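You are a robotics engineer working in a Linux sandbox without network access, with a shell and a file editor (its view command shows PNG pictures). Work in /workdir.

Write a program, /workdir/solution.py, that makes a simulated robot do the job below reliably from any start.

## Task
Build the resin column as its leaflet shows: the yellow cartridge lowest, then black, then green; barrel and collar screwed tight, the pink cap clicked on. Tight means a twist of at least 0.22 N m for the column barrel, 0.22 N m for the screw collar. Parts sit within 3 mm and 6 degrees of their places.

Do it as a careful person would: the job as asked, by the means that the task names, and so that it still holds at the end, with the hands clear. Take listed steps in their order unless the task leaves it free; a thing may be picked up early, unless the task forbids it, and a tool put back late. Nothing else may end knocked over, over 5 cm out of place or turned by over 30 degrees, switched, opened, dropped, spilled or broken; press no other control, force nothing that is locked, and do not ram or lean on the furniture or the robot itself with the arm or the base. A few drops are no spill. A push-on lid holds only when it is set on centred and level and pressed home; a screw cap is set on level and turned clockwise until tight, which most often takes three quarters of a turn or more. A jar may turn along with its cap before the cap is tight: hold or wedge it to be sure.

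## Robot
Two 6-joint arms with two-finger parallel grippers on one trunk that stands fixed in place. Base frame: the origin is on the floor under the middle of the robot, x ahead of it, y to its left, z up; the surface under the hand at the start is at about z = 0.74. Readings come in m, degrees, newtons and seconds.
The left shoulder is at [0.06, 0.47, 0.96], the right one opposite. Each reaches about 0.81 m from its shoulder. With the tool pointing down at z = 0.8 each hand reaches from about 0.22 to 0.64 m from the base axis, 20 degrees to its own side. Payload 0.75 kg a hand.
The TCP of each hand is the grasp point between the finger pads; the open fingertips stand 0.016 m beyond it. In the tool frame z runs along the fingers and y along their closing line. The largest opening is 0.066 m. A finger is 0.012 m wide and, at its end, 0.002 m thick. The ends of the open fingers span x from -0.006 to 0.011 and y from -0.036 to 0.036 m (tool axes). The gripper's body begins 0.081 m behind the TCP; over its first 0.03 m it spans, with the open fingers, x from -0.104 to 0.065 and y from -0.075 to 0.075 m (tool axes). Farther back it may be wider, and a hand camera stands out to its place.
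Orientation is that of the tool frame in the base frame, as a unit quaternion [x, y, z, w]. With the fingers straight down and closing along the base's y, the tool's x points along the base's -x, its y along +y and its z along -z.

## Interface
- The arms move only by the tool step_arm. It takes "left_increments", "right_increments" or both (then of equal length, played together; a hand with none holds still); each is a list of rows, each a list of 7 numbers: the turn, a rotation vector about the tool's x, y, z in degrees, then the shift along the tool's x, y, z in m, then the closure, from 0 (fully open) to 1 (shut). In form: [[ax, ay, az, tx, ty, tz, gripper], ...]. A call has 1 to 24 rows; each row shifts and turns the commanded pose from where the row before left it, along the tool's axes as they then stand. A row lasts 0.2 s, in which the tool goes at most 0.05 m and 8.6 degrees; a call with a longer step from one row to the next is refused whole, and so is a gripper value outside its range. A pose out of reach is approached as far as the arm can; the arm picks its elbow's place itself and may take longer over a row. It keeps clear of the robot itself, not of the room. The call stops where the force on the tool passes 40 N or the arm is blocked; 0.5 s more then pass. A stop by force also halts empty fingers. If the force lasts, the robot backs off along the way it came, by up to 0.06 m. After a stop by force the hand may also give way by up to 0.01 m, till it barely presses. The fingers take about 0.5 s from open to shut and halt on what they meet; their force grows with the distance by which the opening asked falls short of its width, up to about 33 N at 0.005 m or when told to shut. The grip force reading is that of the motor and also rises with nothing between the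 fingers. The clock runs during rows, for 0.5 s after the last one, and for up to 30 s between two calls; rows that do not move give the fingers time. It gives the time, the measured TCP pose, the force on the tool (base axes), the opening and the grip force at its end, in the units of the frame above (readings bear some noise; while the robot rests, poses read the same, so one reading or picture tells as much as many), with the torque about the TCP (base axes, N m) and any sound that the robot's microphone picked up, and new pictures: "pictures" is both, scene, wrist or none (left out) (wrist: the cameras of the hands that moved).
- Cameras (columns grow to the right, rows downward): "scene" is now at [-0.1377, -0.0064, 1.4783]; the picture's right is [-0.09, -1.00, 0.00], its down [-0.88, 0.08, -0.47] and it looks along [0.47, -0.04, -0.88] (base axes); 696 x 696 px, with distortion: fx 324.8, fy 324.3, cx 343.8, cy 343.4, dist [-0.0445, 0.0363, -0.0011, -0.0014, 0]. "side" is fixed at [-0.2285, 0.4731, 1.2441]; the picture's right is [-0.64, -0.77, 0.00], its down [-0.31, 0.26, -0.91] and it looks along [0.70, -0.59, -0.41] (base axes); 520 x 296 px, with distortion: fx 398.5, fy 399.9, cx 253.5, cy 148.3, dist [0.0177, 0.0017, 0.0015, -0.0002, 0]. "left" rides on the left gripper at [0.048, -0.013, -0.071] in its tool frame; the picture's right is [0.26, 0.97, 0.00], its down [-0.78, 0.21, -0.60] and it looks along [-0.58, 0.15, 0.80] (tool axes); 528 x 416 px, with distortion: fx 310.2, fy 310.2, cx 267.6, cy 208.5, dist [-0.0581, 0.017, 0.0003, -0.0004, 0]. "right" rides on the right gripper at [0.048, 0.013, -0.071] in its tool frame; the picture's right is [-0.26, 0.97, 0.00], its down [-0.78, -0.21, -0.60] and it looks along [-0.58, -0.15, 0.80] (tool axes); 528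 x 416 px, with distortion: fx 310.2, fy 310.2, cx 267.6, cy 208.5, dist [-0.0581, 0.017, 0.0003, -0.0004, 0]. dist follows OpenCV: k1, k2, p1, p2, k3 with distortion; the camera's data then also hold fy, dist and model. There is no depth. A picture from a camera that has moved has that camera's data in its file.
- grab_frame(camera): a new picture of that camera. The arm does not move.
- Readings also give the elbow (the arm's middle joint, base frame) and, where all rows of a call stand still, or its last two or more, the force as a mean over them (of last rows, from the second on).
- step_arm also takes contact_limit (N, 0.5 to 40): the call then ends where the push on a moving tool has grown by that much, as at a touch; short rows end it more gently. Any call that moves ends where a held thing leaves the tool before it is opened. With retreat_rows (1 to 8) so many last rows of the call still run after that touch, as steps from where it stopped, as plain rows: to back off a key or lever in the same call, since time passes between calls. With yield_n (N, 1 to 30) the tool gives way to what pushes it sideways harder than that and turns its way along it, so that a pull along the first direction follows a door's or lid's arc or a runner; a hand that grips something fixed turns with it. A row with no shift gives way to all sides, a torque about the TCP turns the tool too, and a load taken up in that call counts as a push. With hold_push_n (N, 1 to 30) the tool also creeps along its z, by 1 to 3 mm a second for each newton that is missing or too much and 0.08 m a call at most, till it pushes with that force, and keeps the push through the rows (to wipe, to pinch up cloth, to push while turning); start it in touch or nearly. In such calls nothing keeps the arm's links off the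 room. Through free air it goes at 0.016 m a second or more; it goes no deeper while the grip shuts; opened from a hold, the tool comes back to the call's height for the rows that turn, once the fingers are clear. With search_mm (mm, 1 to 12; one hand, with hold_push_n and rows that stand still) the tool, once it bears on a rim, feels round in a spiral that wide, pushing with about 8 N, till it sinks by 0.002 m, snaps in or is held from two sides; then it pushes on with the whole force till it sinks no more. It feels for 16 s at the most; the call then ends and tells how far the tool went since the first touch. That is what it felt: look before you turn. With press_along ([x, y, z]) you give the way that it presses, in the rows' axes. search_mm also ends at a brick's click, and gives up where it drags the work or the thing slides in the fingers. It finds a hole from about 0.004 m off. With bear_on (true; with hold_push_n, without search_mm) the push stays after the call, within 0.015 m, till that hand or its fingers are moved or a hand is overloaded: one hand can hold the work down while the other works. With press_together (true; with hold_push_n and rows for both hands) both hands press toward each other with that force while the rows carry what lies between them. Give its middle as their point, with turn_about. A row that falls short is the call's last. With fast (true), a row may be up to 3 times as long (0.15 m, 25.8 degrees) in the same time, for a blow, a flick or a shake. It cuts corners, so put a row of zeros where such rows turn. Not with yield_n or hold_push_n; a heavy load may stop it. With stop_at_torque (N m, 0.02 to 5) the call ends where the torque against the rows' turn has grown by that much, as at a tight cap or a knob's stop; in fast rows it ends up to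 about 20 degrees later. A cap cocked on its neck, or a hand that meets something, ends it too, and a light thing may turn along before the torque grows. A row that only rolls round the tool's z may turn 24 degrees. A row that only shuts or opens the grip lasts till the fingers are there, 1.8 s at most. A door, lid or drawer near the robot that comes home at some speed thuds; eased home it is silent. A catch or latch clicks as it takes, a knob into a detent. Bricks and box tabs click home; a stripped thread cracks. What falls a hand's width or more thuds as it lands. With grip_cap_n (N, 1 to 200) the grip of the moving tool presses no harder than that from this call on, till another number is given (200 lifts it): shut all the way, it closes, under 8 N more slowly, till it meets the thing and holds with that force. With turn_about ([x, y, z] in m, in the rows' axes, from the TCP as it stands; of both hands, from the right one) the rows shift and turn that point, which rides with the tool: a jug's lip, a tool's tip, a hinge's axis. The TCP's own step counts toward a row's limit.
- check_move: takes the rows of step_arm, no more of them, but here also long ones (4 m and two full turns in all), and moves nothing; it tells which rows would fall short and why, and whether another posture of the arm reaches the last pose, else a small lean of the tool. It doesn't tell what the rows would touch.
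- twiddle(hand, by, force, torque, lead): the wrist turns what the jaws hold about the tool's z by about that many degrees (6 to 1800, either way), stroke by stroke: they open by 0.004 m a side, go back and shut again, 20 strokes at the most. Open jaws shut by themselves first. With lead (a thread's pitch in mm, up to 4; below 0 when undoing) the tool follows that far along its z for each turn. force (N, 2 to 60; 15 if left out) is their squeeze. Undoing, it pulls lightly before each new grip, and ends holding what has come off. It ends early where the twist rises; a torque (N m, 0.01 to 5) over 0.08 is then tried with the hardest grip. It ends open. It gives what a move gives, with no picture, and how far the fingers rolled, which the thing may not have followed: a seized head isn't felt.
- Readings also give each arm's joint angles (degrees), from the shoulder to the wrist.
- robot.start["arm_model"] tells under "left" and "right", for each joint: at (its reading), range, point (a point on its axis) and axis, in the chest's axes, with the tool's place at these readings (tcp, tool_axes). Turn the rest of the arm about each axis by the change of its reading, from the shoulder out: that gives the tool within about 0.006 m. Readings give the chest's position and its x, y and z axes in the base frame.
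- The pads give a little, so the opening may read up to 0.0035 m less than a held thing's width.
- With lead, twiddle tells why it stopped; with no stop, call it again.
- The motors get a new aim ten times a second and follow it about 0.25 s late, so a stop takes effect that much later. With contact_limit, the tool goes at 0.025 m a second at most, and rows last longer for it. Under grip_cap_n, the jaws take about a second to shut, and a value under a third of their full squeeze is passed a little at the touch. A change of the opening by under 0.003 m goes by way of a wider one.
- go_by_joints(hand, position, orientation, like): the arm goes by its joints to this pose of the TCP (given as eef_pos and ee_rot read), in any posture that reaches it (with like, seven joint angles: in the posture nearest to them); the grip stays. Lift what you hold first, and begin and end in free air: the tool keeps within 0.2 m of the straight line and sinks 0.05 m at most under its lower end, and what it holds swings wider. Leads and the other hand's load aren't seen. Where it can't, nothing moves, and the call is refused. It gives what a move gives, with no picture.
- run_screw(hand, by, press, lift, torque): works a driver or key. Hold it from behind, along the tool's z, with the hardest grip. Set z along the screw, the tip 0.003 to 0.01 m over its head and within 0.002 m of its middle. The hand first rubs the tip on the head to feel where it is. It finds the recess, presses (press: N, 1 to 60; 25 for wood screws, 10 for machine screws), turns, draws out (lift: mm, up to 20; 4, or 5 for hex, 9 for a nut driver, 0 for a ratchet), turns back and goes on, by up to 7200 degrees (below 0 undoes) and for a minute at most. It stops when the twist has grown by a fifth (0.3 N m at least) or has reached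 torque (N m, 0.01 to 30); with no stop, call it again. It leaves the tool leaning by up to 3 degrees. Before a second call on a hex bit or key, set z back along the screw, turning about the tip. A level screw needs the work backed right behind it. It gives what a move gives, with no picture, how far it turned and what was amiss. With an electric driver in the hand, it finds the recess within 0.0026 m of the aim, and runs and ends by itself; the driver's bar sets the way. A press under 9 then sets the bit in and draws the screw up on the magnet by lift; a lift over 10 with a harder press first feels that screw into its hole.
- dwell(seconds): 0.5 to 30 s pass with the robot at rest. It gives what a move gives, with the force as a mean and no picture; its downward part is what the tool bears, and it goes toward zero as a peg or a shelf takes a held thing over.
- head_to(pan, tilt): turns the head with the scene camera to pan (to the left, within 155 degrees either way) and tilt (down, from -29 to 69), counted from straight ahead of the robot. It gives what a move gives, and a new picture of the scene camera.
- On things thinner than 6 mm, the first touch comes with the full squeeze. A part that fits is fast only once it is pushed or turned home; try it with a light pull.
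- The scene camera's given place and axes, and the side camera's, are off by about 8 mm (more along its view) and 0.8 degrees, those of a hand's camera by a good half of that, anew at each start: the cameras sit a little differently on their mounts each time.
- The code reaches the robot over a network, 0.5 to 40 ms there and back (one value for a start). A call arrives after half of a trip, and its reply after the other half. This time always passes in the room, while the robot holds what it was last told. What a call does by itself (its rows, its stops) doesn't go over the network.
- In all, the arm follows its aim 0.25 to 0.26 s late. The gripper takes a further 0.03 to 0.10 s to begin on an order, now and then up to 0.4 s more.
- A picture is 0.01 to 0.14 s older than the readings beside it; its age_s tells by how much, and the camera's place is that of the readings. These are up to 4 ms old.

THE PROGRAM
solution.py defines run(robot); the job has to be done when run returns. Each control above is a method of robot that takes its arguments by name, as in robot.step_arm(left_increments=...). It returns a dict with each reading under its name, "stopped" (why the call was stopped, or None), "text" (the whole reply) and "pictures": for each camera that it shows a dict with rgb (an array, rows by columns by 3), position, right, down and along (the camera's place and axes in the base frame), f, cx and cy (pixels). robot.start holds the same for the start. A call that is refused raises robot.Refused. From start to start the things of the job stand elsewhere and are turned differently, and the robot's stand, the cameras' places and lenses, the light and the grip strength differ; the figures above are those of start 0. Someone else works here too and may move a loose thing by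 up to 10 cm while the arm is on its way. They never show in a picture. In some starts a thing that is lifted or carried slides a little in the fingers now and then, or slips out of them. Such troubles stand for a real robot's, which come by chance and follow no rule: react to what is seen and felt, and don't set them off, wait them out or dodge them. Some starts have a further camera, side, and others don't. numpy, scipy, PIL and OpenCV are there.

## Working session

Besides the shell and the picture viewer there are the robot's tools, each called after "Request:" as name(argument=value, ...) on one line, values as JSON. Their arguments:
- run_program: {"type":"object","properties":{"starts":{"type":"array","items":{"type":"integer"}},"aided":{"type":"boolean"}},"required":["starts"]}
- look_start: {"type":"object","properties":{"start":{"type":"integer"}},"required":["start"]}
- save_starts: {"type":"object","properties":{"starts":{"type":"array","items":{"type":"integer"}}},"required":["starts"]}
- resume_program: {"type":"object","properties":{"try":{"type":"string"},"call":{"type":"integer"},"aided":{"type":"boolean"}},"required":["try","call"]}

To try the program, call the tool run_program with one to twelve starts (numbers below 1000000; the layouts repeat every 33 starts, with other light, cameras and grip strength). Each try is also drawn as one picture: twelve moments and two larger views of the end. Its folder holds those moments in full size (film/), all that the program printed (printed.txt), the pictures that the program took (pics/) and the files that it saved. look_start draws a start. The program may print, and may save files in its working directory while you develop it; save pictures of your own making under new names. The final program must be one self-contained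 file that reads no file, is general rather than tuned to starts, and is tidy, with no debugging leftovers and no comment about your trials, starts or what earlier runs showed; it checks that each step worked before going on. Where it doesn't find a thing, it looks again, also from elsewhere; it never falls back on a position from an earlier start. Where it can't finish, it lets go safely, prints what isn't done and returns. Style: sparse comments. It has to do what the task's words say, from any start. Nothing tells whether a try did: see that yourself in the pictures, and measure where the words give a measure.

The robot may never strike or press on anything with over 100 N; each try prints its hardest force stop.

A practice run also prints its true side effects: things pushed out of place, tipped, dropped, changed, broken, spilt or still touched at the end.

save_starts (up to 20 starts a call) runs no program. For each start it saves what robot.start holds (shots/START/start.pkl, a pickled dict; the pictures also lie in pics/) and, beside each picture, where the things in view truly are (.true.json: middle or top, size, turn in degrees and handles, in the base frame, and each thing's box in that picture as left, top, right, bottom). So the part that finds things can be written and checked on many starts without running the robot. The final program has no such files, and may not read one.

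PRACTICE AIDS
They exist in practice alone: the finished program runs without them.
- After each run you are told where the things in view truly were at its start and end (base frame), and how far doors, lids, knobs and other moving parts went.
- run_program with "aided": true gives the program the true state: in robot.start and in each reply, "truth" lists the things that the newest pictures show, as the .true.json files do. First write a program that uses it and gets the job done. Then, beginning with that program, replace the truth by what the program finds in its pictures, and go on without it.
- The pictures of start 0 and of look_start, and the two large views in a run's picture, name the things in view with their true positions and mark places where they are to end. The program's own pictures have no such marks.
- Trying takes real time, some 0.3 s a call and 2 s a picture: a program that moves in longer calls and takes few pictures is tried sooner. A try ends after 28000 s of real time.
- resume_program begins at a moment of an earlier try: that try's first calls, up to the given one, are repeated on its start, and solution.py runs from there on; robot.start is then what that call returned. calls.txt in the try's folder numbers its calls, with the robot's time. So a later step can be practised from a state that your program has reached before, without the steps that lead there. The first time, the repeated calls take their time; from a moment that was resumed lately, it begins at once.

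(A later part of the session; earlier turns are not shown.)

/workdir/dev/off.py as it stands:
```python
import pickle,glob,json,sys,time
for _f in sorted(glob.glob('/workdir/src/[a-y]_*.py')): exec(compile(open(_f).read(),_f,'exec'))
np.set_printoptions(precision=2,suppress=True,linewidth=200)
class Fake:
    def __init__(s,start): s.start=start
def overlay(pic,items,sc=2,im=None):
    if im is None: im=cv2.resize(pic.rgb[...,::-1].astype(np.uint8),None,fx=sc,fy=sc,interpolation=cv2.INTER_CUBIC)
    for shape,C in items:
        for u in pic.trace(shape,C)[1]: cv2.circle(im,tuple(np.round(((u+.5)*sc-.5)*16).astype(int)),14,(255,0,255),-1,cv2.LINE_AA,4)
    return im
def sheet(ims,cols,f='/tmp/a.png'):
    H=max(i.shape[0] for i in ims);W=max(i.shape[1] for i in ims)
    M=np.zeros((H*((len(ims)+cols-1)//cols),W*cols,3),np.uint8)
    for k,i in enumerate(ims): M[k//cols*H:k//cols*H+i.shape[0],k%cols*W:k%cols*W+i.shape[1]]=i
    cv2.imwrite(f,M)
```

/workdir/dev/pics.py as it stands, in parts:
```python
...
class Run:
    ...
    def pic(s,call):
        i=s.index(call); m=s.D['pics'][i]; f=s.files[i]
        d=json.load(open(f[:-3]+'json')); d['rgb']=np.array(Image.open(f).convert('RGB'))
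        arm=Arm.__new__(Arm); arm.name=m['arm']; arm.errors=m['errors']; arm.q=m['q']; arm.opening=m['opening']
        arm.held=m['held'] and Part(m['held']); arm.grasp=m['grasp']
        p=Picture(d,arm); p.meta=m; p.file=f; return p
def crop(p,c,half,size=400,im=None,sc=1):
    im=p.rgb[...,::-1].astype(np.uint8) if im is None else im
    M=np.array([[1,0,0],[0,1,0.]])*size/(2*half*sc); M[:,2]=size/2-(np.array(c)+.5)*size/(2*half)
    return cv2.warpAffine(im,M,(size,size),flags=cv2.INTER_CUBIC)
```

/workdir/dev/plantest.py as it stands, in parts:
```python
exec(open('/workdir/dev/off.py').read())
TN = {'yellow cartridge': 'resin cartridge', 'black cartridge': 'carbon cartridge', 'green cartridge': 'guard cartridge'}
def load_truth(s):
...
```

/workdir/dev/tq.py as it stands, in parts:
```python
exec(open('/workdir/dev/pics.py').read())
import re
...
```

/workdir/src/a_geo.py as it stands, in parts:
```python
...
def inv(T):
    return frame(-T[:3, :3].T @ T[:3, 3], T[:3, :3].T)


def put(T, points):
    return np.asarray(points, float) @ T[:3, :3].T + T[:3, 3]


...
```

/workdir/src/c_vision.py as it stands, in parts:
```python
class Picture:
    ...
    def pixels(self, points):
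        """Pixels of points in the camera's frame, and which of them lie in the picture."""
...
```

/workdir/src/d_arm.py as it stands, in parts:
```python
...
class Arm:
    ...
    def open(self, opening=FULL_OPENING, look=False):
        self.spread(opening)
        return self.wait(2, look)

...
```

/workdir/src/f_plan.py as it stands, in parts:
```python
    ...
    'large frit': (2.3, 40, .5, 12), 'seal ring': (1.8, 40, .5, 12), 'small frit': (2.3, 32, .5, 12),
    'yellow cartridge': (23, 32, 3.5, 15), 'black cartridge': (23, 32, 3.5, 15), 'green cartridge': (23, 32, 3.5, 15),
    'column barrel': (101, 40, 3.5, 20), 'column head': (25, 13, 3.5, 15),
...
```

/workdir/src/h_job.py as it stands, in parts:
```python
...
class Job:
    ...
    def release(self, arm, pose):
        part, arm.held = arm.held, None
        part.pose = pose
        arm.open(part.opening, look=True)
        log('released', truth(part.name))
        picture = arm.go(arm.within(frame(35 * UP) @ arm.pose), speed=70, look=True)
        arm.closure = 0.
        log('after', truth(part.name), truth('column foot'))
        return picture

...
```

```bash
cd /workdir; for d in runs/021*; do echo $d $(grep -c "calib True" $d/log.txt) $(grep -c "calib False" $d/log.txt) $(grep -c REPLY $d/log.txt) $(tail -1 $d/log.txt); done
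```

```text
runs/021_start11 14 0 1 [37 110] close luer cap
runs/021_start12 14 0 1 [37 109] close column head
runs/021_start13 14 0 1 [38 114] close luer cap
runs/021_start17 14 0 1 [37 112] close black cartridge
runs/021_start20 14 0 1 [37 109] close luer cap
runs/021_start22 14 0 1 [38 113] close green cartridge
runs/021_start23 14 0 1 [40 121] close column head
runs/021_start25 14 0 1 [37 110] close screw collar
runs/021_start28 14 0 1 [41 124] close luer cap
runs/021_start30 14 0 1 [40 122] close column head
runs/021_start4 14 0 1 [43 130] close black cartridge
runs/021_start7 14 0 1 [38 113] close screw collar
```

```bash
cd /workdir; python - <<'E'
exec(open('/workdir/dev/pics.py').read())
ims=[]
for s in (4,7,12,13,17,20,22,23,25,28,30):
    R=Run('021_start%d'%s)
    for l in R.log:
        if '] close' in l:
            c=int(l[1:].split()[0]); p=R.pic(c); name=l.split('close ')[1]
            t=R.D['truth'][{'yellow cartridge':'resin cartridge','black cartridge':'carbon cartridge','green cartridge':'guard cartridge'}.get(name,name)]
            f=R.D['truth']['column foot']['centre']; P=put(R.D['foot'],np.array(t['centre'])*1000-[f[0]*1000,f[1]*1000,748])
            C=put(inv(p.pose),P); uv=p.pixels(C)[0]; im=crop(p,uv,310*(18 if 'cap' in name else 36)/C[2],200)[::-1,::-1].copy()
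            cv2.putText(im,'%d t%d'%(s,t['tilt']),(2,14),0,.5,(0,0,255),1); ims.append(im)
sheet(ims,9,'/tmp/a.png')
E
```

```text
(no output)
```

View /tmp/a.png

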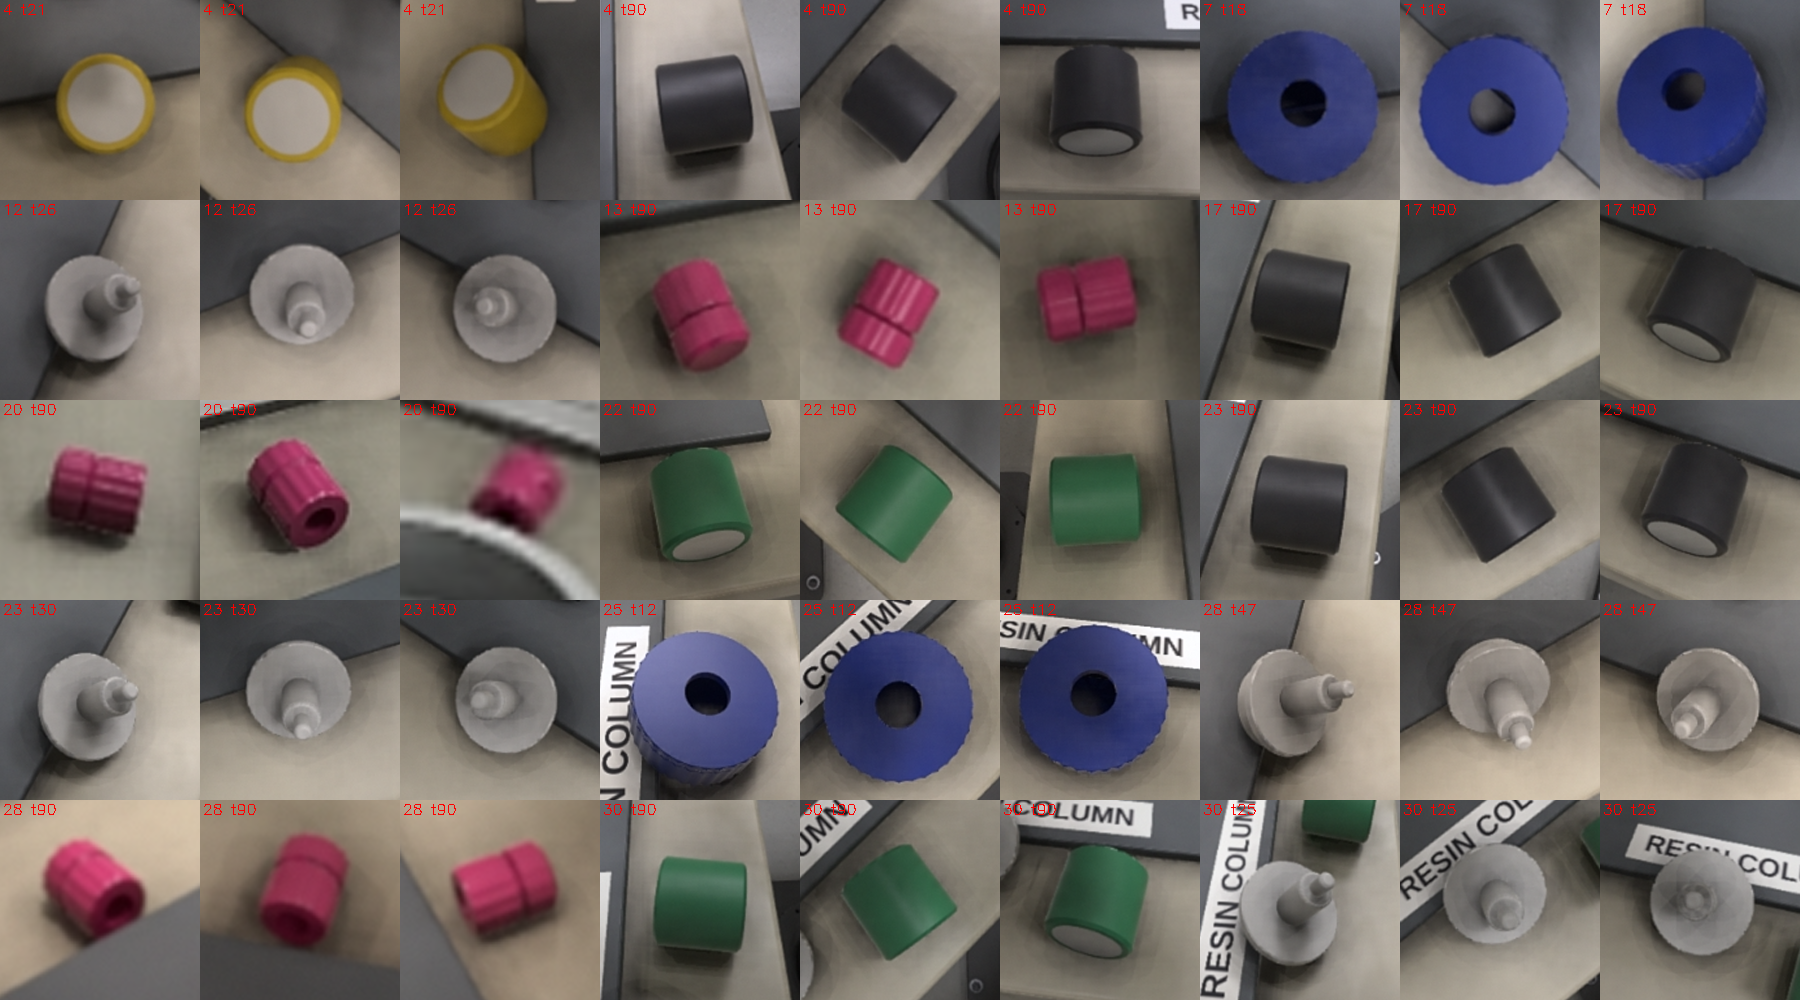

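```bash
cd /workdir && cat build.sh && wc -l src/*.py dev/*.py && cat src/a_geo.py src/b_shapes.py
```

```text
#!/bin/bash
# build.sh [extra dev files]
cd /workdir; cat src/[a-y]_*.py "$@" > solution.py; python -m py_compile solution.py && wc -l solution.py
   104 src/a_geo.py
   138 src/b_shapes.py
   120 src/c_vision.py
   145 src/d_arm.py
    58 src/e_calib.py
   213 src/f_plan.py
   270 src/h_job.py
     8 dev/a2.py
    17 dev/a3.py
    23 dev/boxpnp.py
    35 dev/cal1.py
   104 dev/cal2.py
    22 dev/cal3.py
    12 dev/cam.py
    11 dev/crop.py
    63 dev/dbg.py
    28 dev/dyn.py
    24 dev/e1.py
    34 dev/e10.py
    40 dev/e11.py
    24 dev/e12.py
    18 dev/e2.py
    30 dev/e3.py
    20 dev/e4.py
    35 dev/e5.py
    32 dev/e6.py
    28 dev/e7.py
    28 dev/e8.py
    41 dev/e9.py
    40 dev/fing.py
    20 dev/kin.py
    38 dev/lib0.py
    15 dev/mont.py
    15 dev/off.py
    19 dev/pics.py
    27 dev/plantest.py
    31 dev/prof.py
    10 dev/t1.py
    15 dev/t2.py
    22 dev/tq.py
    14 dev/v1.py
    67 dev/vis.py
   167 dev/x1.py
   196 dev/x2.py
    39 dev/x3.py
    30 dev/x4.py
  2490 total
from collections import namedtuple
from functools import lru_cache
from itertools import product

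import numpy as np
import cv2
from scipy.spatial.transform import Rotation

# Lengths are in mm; poses are 4 x 4 matrices in the base frame.
SHOULDER = {'left': np.array([60., 470, 960]), 'right': np.array([60., -470, 960])}
UPPER, FORE, HAND = 305.9, 300.0, 199.7
FLANGE = np.array([[0, 0, 1], [0, 1, 0], [-1, 0, 0.]])
UP = np.array([0, 0, 1.])


def unit(v):
    v = np.asarray(v, float)
    return v / (np.linalg.norm(v, axis=-1, keepdims=True) + 1e-12)


def rot(degrees):
    return cv2.Rodrigues(np.radians(np.asarray(degrees, float)))[0]


def frame(p=(0, 0, 0), R=None):
    T = np.eye(4)
    T[:3, 3] = p
    if R is not None:
        T[:3, :3] = R
    return T


def upright(z, azimuth=0):
    return frame([0, 0, z], rot([0, 0, azimuth]))


def inv(T):
    return frame(-T[:3, :3].T @ T[:3, 3], T[:3, :3].T)


def put(T, points):
    return np.asarray(points, float) @ T[:3, :3].T + T[:3, 3]


def step(x):
    return frame(x[:3], rot(x[3:6]))


def unstep(T):
    return np.r_[T[:3, 3], Rotation.from_matrix(T[:3, :3]).as_rotvec(degrees=True)]


def span(A, B):
    """The distance and the angle between two poses."""
    return np.linalg.norm(unstep(inv(A) @ B).reshape(2, 3), axis=1)


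def lean(azimuth, tilt):
    """Tool axes: the fingers point down and lean towards the azimuth, closing level."""
    return rot([0, 0, azimuth]) @ rot([0, 180 - tilt, 0])


def tilt_of(T):
    return np.degrees(np.arccos(np.clip(T[2, 2], -1, 1)))


def levelled(T):
    """T turned about its own z till its y is level."""
    return T @ upright(0, np.degrees(np.arctan2(-T[2, 1], -T[2, 0])) if tilt_of(T) > 3 else
                       -np.degrees(np.arctan2(T[1, 0], T[0, 0])))


def forward(hand, q):
    R = rot([0, 0, q[0]]) @ rot([0, q[1], 0])
    p = SHOULDER[hand] + R[:, 2] * UPPER
    R = R @ rot([0, q[2] - 90, 0])
    p = p + R[:, 0] * FORE
    R = R @ rot([q[3], 0, 0]) @ rot([0, q[4], 0])
    return frame(p + R[:, 0] * HAND, R @ rot([q[5], 0, 0]) @ FLANGE)


def bearing(hand, point):
    d = point - SHOULDER[hand]
    return np.degrees(np.arctan2(d[1], d[0]))


def stretch(hand, T):
    return np.linalg.norm(T[:3, 3] - HAND * T[:3, 2] - SHOULDER[hand])


def inverse(hand, T):
    w = T[:3, 3] - HAND * T[:3, 2] - SHOULDER[hand]
    elbow = np.arccos(np.clip((w @ w - UPPER ** 2 - FORE ** 2) / (2 * UPPER * FORE), -1, 1))
    pitch = np.arctan2(np.hypot(w[0], w[1]), w[2])
    pitch -= np.arctan2(FORE * np.sin(elbow), UPPER + FORE * np.cos(elbow))
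    q = np.degrees([np.arctan2(w[1], w[0]), pitch, elbow])
    M = (rot([0, 0, q[0]]) @ rot([0, q[1] + q[2] - 90, 0])).T @ T[:3, :3] @ FLANGE.T
    wrist = [np.arctan2(M[1, 0], -M[2, 0]), np.arccos(np.clip(M[0, 0], -1, 1)), np.arctan2(M[0, 1], M[0, 2])]
    return np.r_[q, np.degrees(wrist)]


def blend(A, B, s):
    turn = unstep(inv(A) @ B)[3:]
    return frame(A[:3, 3] + s * (B[:3, 3] - A[:3, 3]), A[:3, :3] @ rot(s * turn))


def circle(r, z, n):
    a = (np.arange(n) + .5) * 2 * np.pi / n
    return np.c_[r * np.cos(a), r * np.sin(a), np.full(n, z)], np.c_[-np.sin(a), np.cos(a), np.zeros(n)]


def line(a, b, n):
    a, b = np.array(a, float), np.array(b, float)
    return a + (np.arange(n)[:, None] + .5) / n * (b - a), np.tile(unit(b - a), (n, 1))


def joined(pieces):
    return [np.concatenate(column) for column in zip(*pieces)]


class Shape:
    """A turned part on the origin, axis up.

    Tubes and glass are (bore, radius, bottom, top), rings are visible edges (radius, height) and walls are
    visible flanks (radius, bottom, top).
    """

    def __init__(self, tubes, rings, walls=(), glass=()):
        self.tubes, self.rings, self.walls = tubes, rings, walls
        self.bulk = [*tubes, *glass]
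        self.radius = max(t[1] for t in self.bulk)
        self.height = max(t[3] for t in self.bulk)
        self.edges = joined([circle(r, z, int(np.clip(3 * r, 20, 60))) for r, z in rings])

    @classmethod
    def stack(cls, layers):
        """One shape made of (shape, height) layers."""
        return cls([(a, b, low + z, top + z) for s, z in layers for a, b, low, top in s.tubes],
                   [(r, level + z) for s, z in layers for r, level in s.rings],
                   [(r, low + z, top + z) for s, z in layers for r, low, top in s.walls])

    def hides(self, points, eye, skin=.35):
        hidden = np.zeros(len(points), bool)
        d = eye - points
        dz = np.where(abs(d[:, 2]) < 1e-6, 1e-6, d[:, 2])
        a = (d[:, :2] ** 2).sum(1) + 1e-9
        b = (points[:, :2] * d[:, :2]).sum(1)
        c = (points[:, :2] ** 2).sum(1)
        for bore, radius, bottom, top in self.tubes:
            ends = (np.array([[bottom + skin], [top - skin]]) - points[:, 2]) / dz
            t0, t1 = np.maximum(ends.min(0), 0), np.minimum(ends.max(0), 1)
            t = np.stack([np.minimum(np.maximum(-b / a, t0), t1), t0, t1])
            r2 = a * t * t + 2 * b * t + c
            inside = r2.max(0) > ((bore + skin) ** 2 if bore else -1)
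            hidden |= (t1 > t0) & (r2[0] < (radius - skin) ** 2) & inside
        return hidden

    def outline(self, eye):
        pieces = [self.edges]
        for r, bottom, top in self.walls:
            spread = np.arccos(r / max(r, np.hypot(eye[0], eye[1])))
            for a in np.arctan2(eye[1], eye[0]) + np.array([-spread, spread]):
                x, y = r * np.cos(a), r * np.sin(a)
                pieces.append(line([x, y, bottom], [x, y, top], int(np.clip((top - bottom) / 2.5, 3, 24))))
        points, tangents = joined(pieces)
        seen = ~self.hides(points, eye)
        return points[seen], tangents[seen]


class Foot(Shape):
    def outline(self, eye):
        pieces = [Shape.outline(self, eye)]
        for quarter in range(4):
            R = rot([0, 0, 90 * quarter])
            e = eye @ R
            if e[0] < PLATE - 5:
                x, z = PLATE - FILLET, PLATE_TOP - FILLET
                d = unit([e[0] - x, 0, e[2] - z])
                points, tangents = line([x, 5 - x, z], [x, x - 5, z], 16)
                points = (points + FILLET * np.array([d[2], 0, -d[0]])) @ R.T
                seen = ~self.hides(points, eye)
                pieces.append((points[seen], tangents[seen] @ R.T))
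        return joined(pieces)


class Fingers:
    """Both fingers in the tool frame."""

    def __init__(self, opening):
        self.gap = opening / 2

    def outline(self, eye):
        pieces = []
        for side in (-1, 1):
            far = [[-1.65 - .354 * d, side * (self.gap + .097 * d), TIP - d] for d in (2, 45)]
            near = [[8.18 + .202 * d, side * (self.gap + 1.8 + .433 * d), TIP - d] for d in (2, 32)]
            end = [[x, side * self.gap, TIP] for x in (0, 6.7)]
            pieces += [line(*far, 25), line(*near, 25), line(*end, 8)]
        return joined(pieces)

    def hides(self, points, eye, margin=1.5):
        hidden = np.zeros(len(points), bool)
        for side in (-1, 1):
            normals = np.array([[0, 0, 1], [-1, 0, .354], [1, 0, .202], [0, -side, -.097], [0, side, .433]])
            limits = np.array([0, 1.65, 8.18, -self.gap, self.gap + 1.8]) + margin
            room = limits - (points - [0, 0, TIP]) @ normals.T
            rate = (eye - points) @ normals.T
            t = room / np.where(abs(rate) < 1e-9, 1e-9, rate)
            hidden |= np.where(rate < 0, t, 0).max(1).clip(0) < np.where(rate >= 0, t, 1).min(1).clip(None, 1)
        return hidden


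TIP = 16.65
PLATE, PLATE_TOP, FILLET = 55, 16, 3
RIM, SOCKET = 58, 46

FOOT = Foot([(20.45, 24.5, SOCKET, RIM), (20.45, 25, SOCKET, RIM - .5), (0, 25, 0, SOCKET)],
            [(20.45, RIM), (25, RIM - .5), (25, PLATE_TOP)], [(25, 24, 56)])


def disc(radius, height, bore=0):
    rings = [(radius, height), (radius, 0)] + ([(bore, height), (bore, 0)] if bore else [])
    return Shape([(bore, radius, 0, height)], rings)


CARTRIDGE = Shape([(0, 16, 1.2, 28.8), (0, 14.8, 0, 30)], [(12.8, 30), (14.8, 30), (16, 28.8), (16, 1.2), (14.8, 0)],
                  [(16, 3, 27)])
SHAPES = {
    'large frit': disc(20, 4),
    'seal ring': disc(20, 3, 12.5),
    'column barrel': Shape([(20, 23, 88, 91)],
                           [(20, 106), (16.5, 106), (20, 91), (23, 91), (20, 88), (23, 88), (20, 0), (16.5, 0)],
                           [(20, 5, 80)], glass=[(16.5, 20, 0, 106)]),
    'yellow cartridge': CARTRIDGE,
    'black cartridge': CARTRIDGE,
    'green cartridge': CARTRIDGE,
    'small frit': disc(16, 4),
    'column head': Shape([(0, 16, 0, 10), (0, 20, 10, 13), (0, 6.35, 13, 33), (0, 3, 33, 41)],
                         [(20, 13), (20, 10), (16, 0), (6.35, 33), (6.35, 13), (2.8, 41)], [(6.35, 15, 31)]),
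    'screw collar': Shape([(8, 25, 16, 20), (20.5, 25, 0, 16)], [(25, 20), (8, 20), (8, 16), (25, 0), (20.5, 0)], [(25, 2, 18)]),
    'luer cap': Shape([(0, 6.5, 1, 15), (0, 5.5, 0, 16)], [(5.5, 16), (6.5, 15), (6.5, 1)], [(6.5, 2, 14)]),
}
```

```bash
cd /workdir && cat src/c_vision.py src/d_arm.py src/e_calib.py
```

```text
class Picture:
    def __init__(self, data, arm=None):
        self.rgb = np.ascontiguousarray(data['rgb'], np.float32)
        self.focal = np.array([data['f'], data.get('fy', data['f'])])
        self.centre = np.array([data['cx'], data['cy']])
        self.dist = np.array(data.get('dist', [0] * 5), float)
        self.size = np.array(self.rgb.shape[1::-1])
        axes = np.array([data['right'], data['down'], data['along']], float).T
        self.given = frame(1000 * np.array(data['position']), Rotation.from_matrix(axes).as_matrix())
        self.arm = arm
        if arm:
            self.q, self.fingers = arm.q.copy(), Fingers(arm.opening)
            self.load = arm.held and (arm.held.shape, arm.grasp.copy())

    @property
    def pose(self):
        return self.arm.true(self.q) @ self.arm.mount if self.arm else self.given

    def pixels(self, points):
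        """Pixels of points in the camera's frame, and which of them lie in the picture."""
        xy = points[..., :2] / np.maximum(points[..., 2:], 1)
        x, y = xy[..., 0], xy[..., 1]
        k1, k2, p1, p2, k3 = self.dist
        r2 = x * x + y * y
        k = 1 + r2 * (k1 + r2 * (k2 + r2 * k3))
        bent = np.stack([x * k + 2 * p1 * x * y + p2 * (r2 + 2 * x * x),
                         y * k + 2 * p2 * x * y + p1 * (r2 + 2 * y * y)], -1)
        uv = bent * self.focal + self.centre
        return uv, (points[..., 2] > 15) & (r2 < 3) & ((uv > 3) & (uv < self.size - 4)).all(-1)

    def sample(self, uv, image=None):
        uv = uv.astype(np.float32)
        return cv2.remap(self.rgb if image is None else image, uv[..., 0], uv[..., 1], cv2.INTER_LINEAR,
                         borderMode=cv2.BORDER_REPLICATE)

    def screened(self, points, shape=None):
        """Which points of the camera's frame lie behind the fingers or behind what they hold."""
        if not self.arm or isinstance(shape, Fingers):
            return np.zeros(len(points), bool)
        hidden = self.fingers.hides(put(self.arm.mount, points), self.arm.mount[:3, 3])
        if self.load and self.load[0] is not shape:
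            back = inv(self.load[1]) @ self.arm.mount
            hidden |= self.load[0].hides(put(back, points), back[:3, 3], -1.5)
        return hidden

    def trace(self, shape, C, others=()):
        """The outline of a shape whose pose in the camera's frame is C: points, pixels and normals."""
        points, tangents = shape.outline(inv(C)[:3, 3])
        seen = put(C, points)
        uv, ok = self.pixels(seen)
        ok &= ~self.screened(seen, shape)
        for other, T in others:
            back = inv(T) @ self.pose
            ok &= ~other.hides(put(back, seen), back[:3, 3], -.5)
        along = unit(self.pixels(put(C, points + .1 * tangents))[0] - uv)
        return points[ok], uv[ok], along[ok, ::-1] * [-1, 1]

    def edges(self, uv, normals, band):
        """Offset and strength of the best colour edge across each outline point."""
        k = np.arange(-band - 1.5, band + 1.6, .5)
        comb = uv[:, None] + k[:, None] * normals[:, None]
        aside = (normals[:, ::-1] * [-1, 1])[:, None]
        strip = sum(self.sample(comb + s * aside) for s in (-1.2, 0, 1.2)) / 3
        slope = (strip[:, 4:] - strip[:, :-4] + strip[:, 3:-1] - strip[:, 1:-3]) / 2
        g, k = np.sqrt((slope ** 2).mean(2)), k[3:-3]
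        peak = (g[:, 1:-1] >= g[:, :-2]) & (g[:, 1:-1] > g[:, 2:])
        merit = peak * np.sqrt(g[:, 1:-1]) * np.exp(-(k / band) ** 2)
        i, rows = merit.argmax(1), np.arange(len(uv))
        a, b, c = g[rows, i], g[rows, i + 1], g[rows, i + 2]
        return k[i] + (.25 * (a - c) / np.minimum(a - 2 * b + c, -1e-6)).clip(-.5, .5), b * (merit.max(1) > 0)

    def evidence(self, shape, C, band, others=()):
        """Normal equations for a small step of the shape in its own frame, and each edge's agreement."""
        points, uv, normals = self.trace(shape, C, others)
        if len(points) < 6:
            return np.zeros((6, 6)), np.zeros(6), np.zeros(0)
        offset, strength = self.edges(uv, normals, band)
        seen = put(C, points)
        across = normals * self.focal / seen[:, 2:]
        pull = np.c_[across, -(across * seen[:, :2]).sum(1) / seen[:, 2]] @ C[:3, :3]
        J = np.c_[pull, np.radians(np.cross(points, pull))]
        sure = np.clip(strength / 10, 0, 1)
        weight = sure ** 2 / (1 + (4 * offset / band) ** 2) / max(1, band / 2) ** 2
        return J.T @ (weight[:, None] * J), J.T @ (weight * offset), sure * np.exp(-(offset / 1.5) ** 2)

    def shift(self, shape, C, reach, others=()):
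        """C moved across the view to where its outline best meets edges, within reach pixels."""
        _, uv, normals = self.trace(shape, C, others)
        if len(uv) < 6:
            return C
        if not hasattr(self, 'slopes'):
            soft = cv2.GaussianBlur(self.rgb, (0, 0), 1.3)
            gx, gy = cv2.Sobel(soft, -1, 1, 0) / 8, cv2.Sobel(soft, -1, 0, 1) / 8
            self.slopes = np.stack([(gx * gx).mean(2), (gx * gy).mean(2), (gy * gy).mean(2)])
            self.slopes /= self.slopes[0] + self.slopes[2] + 4
        padded = np.pad(self.slopes, ((0, 0), (reach, reach), (reach, reach)))
        n = 2 * reach + 1
        score = np.zeros((n, n))
        for (x, y), (a, b) in zip(uv.round().astype(int), normals):
            xx, xy, yy = padded[:, y:y + n, x:x + n]
            score += (a * a - .3) * xx + 2 * a * b * xy + (b * b - .3) * yy
        best = np.array(np.unravel_index(score.argmax(), score.shape))[::-1] - reach
        depth = put(C, [0, 0, getattr(shape, 'height', 0) / 2])[2]
        return frame(np.r_[best / self.focal * depth, 0]) @ C


def fit(shape, views, T, spread, bands=(6, 3, 2), others=(), prior=None):
    """Fits a pose to the edges in views, each (picture, camera pose); spread is the prior's, in the shape's frame."""
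    prior = T if prior is None else prior
    stiffness = np.diag(1 / np.asarray(spread, float) ** 2)
    for band in np.repeat(bands, 2):
        H, g, agreement = stiffness.copy(), stiffness @ unstep(inv(T) @ prior), []
        for picture, camera in views:
            h, b, a = picture.evidence(shape, inv(camera) @ T, band, others)
            H, g = H + h, g + b
            agreement += list(a)
        T = T @ step(np.linalg.solve(H, g))
    return T, sum(agreement) / (len(agreement) + 5)


MOUNT = {'left': [48, -13, -71, -31.2, -23.96, 72.36], 'right': [48, 13, -71, -25.68, -33.37, 100.8]}
MAX_STRETCH = 594
FRICTION = np.array([.13, .7, .33, .15, .17, .12])  # degrees by which a sliding joint trails its aim
STIFFNESS = np.array([68, 265, 227, 50, 105, 9.])   # N m a radian
FULL_OPENING = 66.


class Stopped(Exception):
    pass


def sag(q):
    forearm = np.cos(np.radians(q[1] + q[2] - 90))
    hand = np.cos(np.radians(q[1] + q[2] - 90 + q[4] * np.cos(np.radians(q[3]))))
    return np.array([0, .43 * np.sin(np.radians(q[1])) + .8 * forearm + .2 * hand,
                     .42 * forearm + .3 * hand, 0, .15 * hand, 0])


class Arm:
    """One arm. q are its joints as read; the true tool and camera follow from the calibrated offsets."""

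    def __init__(self, robot, name):
        self.robot, self.name = robot, name
        self.errors = np.zeros(12)
        self.held = self.grasp = self.aim = None
        self.closure = 0.
        self.calibrated = False
        self.take(robot.start)

    @property
    def mount(self):
        return step(MOUNT[self.name]) @ step(self.errors[6:])

    @property
    def pose(self):
        return self.true(self.q)

    def true(self, q):
        return forward(self.name, q + self.errors[:6])

    def joints(self, T):
        return inverse(self.name, T) - self.errors[:6]

    def take(self, reply):
        self.reply = reply
        axes = Rotation.from_quat(reply[self.name + '_ee_rot']).as_matrix()
        self.q = inverse(self.name, frame(1000 * np.array(reply[self.name + '_eef_pos']), axes))
        self.opening = 1000 * reply[self.name + '_opening']

    def anchor(self):
        """Gives the arm an absolute aim, so that the steps that follow can be counted from it."""
        T = forward(self.name, self.q - sag(self.q))
        position, quaternion = (T[:3, 3] / 1000).round(4), Rotation.from_matrix(T[:3, :3]).as_quat().round(3)
        self.aim = frame(1000 * position, Rotation.from_quat(quaternion).as_matrix())
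        self.take(self.robot.go_by_joints(hand=self.name, position=position.tolist(), orientation=quaternion.tolist(),
                                          like=self.reply[self.name + '_joint angles']))

    def jacobian(self, q, point):
        """Motion of a point of the tool frame (mm) and of the tool's axes (degrees) for a degree of each joint."""
        T = self.true(q)
        moved = [self.true(q + d) for d in np.eye(6) / 100]
        return 100 * np.array([np.r_[put(B, point) - put(T, point), T[:3, :3] @ unstep(inv(T) @ B)[3:]] for B in moved]).T

    def strain(self, q, point, push, twist=0):
        """Joint leads that press a point down with push (N) and twist it clockwise (N m)."""
        J = self.jacobian(q, point)
        return -np.degrees((np.degrees(J[2]) / 1000 * push + J[5] * twist) / STIFFNESS)

    def send(self, rows, look=False, **options):
        for i in range(0, len(rows), 24):
            pictures = 'wrist' if look and i + 24 >= len(rows) else 'none'
            batch = [row + [self.closure] for row in rows[i:i + 24]]
            self.take(self.robot.step_arm(**{self.name + '_increments': batch}, pictures=pictures, **options))
            if self.reply['stopped']:
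                self.aim = forward(self.name, self.q)
                raise Stopped(self.reply['stopped'])
        return Picture(self.reply['pictures'][self.name], self) if look else None

    def play(self, targets, look=False, **options):
        """Aims the joints at each target in turn, with the sag allowed for; may return a picture."""
        rows = []
        for q in targets:
            B = forward(self.name, q - sag(q))
            for left in range(int(max(span(self.aim, B) / [48, 8.3])) + 1, 0, -1):
                x = unstep(inv(self.aim) @ blend(self.aim, B, 1 / left))
                turn, shift = x[3:].round(2), (x[:3] / 1000).round(4)  # the robot's own resolution
                rows.append([*turn.tolist(), *shift.tolist()])
                self.aim = self.aim @ step(np.r_[1000 * shift, turn])
        return self.send(rows, look, **options)

    def follow(self, poses, look=False, push=0, **options):
        """Goes through the poses, one a row, leading each joint by its friction."""
        path = np.array([self.q] + [self.joints(T) for T in poses])
        lead, targets = np.zeros(6), []
        for q, change in zip(path[1:], np.diff(path, axis=0)):
            lead = np.where(abs(change) > .02, np.sign(change) * FRICTION, lead)
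            extra = self.strain(q, [0, 0, TIP], push) if push else 0
            targets += [q - change + .8 * lead + extra] * (not targets) + [q + lead + extra]
        return self.play(targets + targets[-1:] + [path[-1]], look, **options)

    def go(self, *waypoints, speed=120, look=False, **options):
        poses, A = [], self.pose
        for B in waypoints:
            n = int(max(span(A, B) * [1, 4]) / speed * 5) + 2
            poses += [self.within(blend(A, B, s * (.5 + s * (1.5 - s)))) for s in np.arange(1, n + 1) / n]
            A = B
        return self.follow(poses, look, **options)

    def within(self, T):
        w = T[:3, 3] - HAND * T[:3, 2] - SHOULDER[self.name]
        excess = np.linalg.norm(w) - MAX_STRETCH - 4
        return frame(-max(excess, 0) * unit(w * [1, 1, 0])) @ T

    def settle(self, point, goal, level=.5, height=.8, tries=10):
        """Nudges the big joints till a point of the tool frame is at the goal."""
        trim = np.zeros(3)
        for attempt in range(tries):
            miss = goal - put(self.pose, point)
            if np.hypot(miss[0], miss[1]) < level * (1 + attempt / tries) and abs(miss[2]) < height:
                return True
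            J = self.jacobian(self.q, point)[:3, :3]
            turn = np.linalg.solve(J, miss)
            needed = np.linalg.norm(J * turn / [[level], [level], [height]], axis=0) > .6
            trim = .7 * trim + .3 * turn * needed * (attempt > 0)
            lead = (np.sign(turn) * FRICTION[:3] + trim) * needed
            target = self.q + np.r_[turn, 0, 0, 0]
            self.play([target + np.r_[lead, 0, 0, 0]] * 2 + [target])
        return False

    def wait(self, rows=1, look=False, **options):
        return self.send([[0.] * 6] * rows, look, **options)

    def spread(self, opening=FULL_OPENING):
        """Sets the opening that the fingers take during the next rows."""
        self.closure = float(np.clip(1 - opening / FULL_OPENING, 0, 1))

    def open(self, opening=FULL_OPENING, look=False):
        self.spread(opening)
        return self.wait(2, look)

    def shut(self, force, look=False):
        self.closure = 1.
        return self.wait(2, look, grip_cap_n=force)


ERROR_SPREAD = np.array([1, .7, .7, 2, 1, 1.5, 3, 3, 7, .5, .5, .5])
VIEW_NOISE = np.diag([.15, .15, .15, .08, .08, .08]) ** 2


class Calibration:
    """Joint offsets, camera mounts and the foot's pose, from all sightings of the foot and the fingers."""

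    def __init__(self, arms, foot):
        self.arms, self.guess = arms, foot
        self.place = np.zeros(4)
        self.sightings = []

    @property
    def foot(self):
        return self.guess @ step([*self.place[:3], 0, 0, self.place[3]])

    def expected(self, arm, q):
        return inv(arm.mount) if q is None else inv(arm.true(q) @ arm.mount) @ self.foot

    def add(self, picture, shape, reach=0, others=()):
        """Adds a sighting of the foot (or of the fingers); tells whether the shape was there."""
        q = None if isinstance(shape, Fingers) else picture.q
        C = self.expected(picture.arm, q)
        if reach:
            C = picture.shift(shape, C, reach, others)
        spread = [4, 4, 4, 1.5, 1.5, 1.5] if reach else [1, 1, 1, .5, .5, .5]
        bands = (24, 12, 6, 3, 2) if q is None else (10, 5, 3, 2) if reach else (4, 2)
        C, agreement = fit(shape, [(picture, np.eye(4))], C, spread, bands, others)
        H, g, edges = picture.evidence(shape, C, 2, others)
        if agreement < .5 or edges.sum() < 30:
            return False
        soften = np.linalg.inv(np.eye(6) + H @ VIEW_NOISE)
        self.sightings.append((picture.arm, q, C, soften @ H, soften @ g))
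        self.solve()
        return True

    def solve(self):
        def assign(x):
            self.place = x[24:]
            for i, arm in enumerate(self.arms):
                arm.errors = x[12 * i:12 * i + 12]

        def misfits(x):
            assign(x)
            return np.array([unstep(inv(C) @ self.expected(arm, q)) for arm, q, C, _, _ in self.sightings])

        x = np.concatenate([arm.errors for arm in self.arms] + [self.place])
        stiffness = 1 / np.r_[ERROR_SPREAD, ERROR_SPREAD, 20, 20, 8, 3] ** 2
        for _ in range(2):
            now = misfits(x)
            slopes = np.stack([(misfits(x + d) - now) * 100 for d in np.eye(len(x)) / 100], -1)
            H, g = np.diag(stiffness), -stiffness * x
            for (_, _, _, h, b), J, e in zip(self.sightings, slopes, now):
                H, g = H + J.T @ h @ J, g + J.T @ (b - h @ e)
            x = x + np.linalg.solve(H, g)
        assign(x)
```

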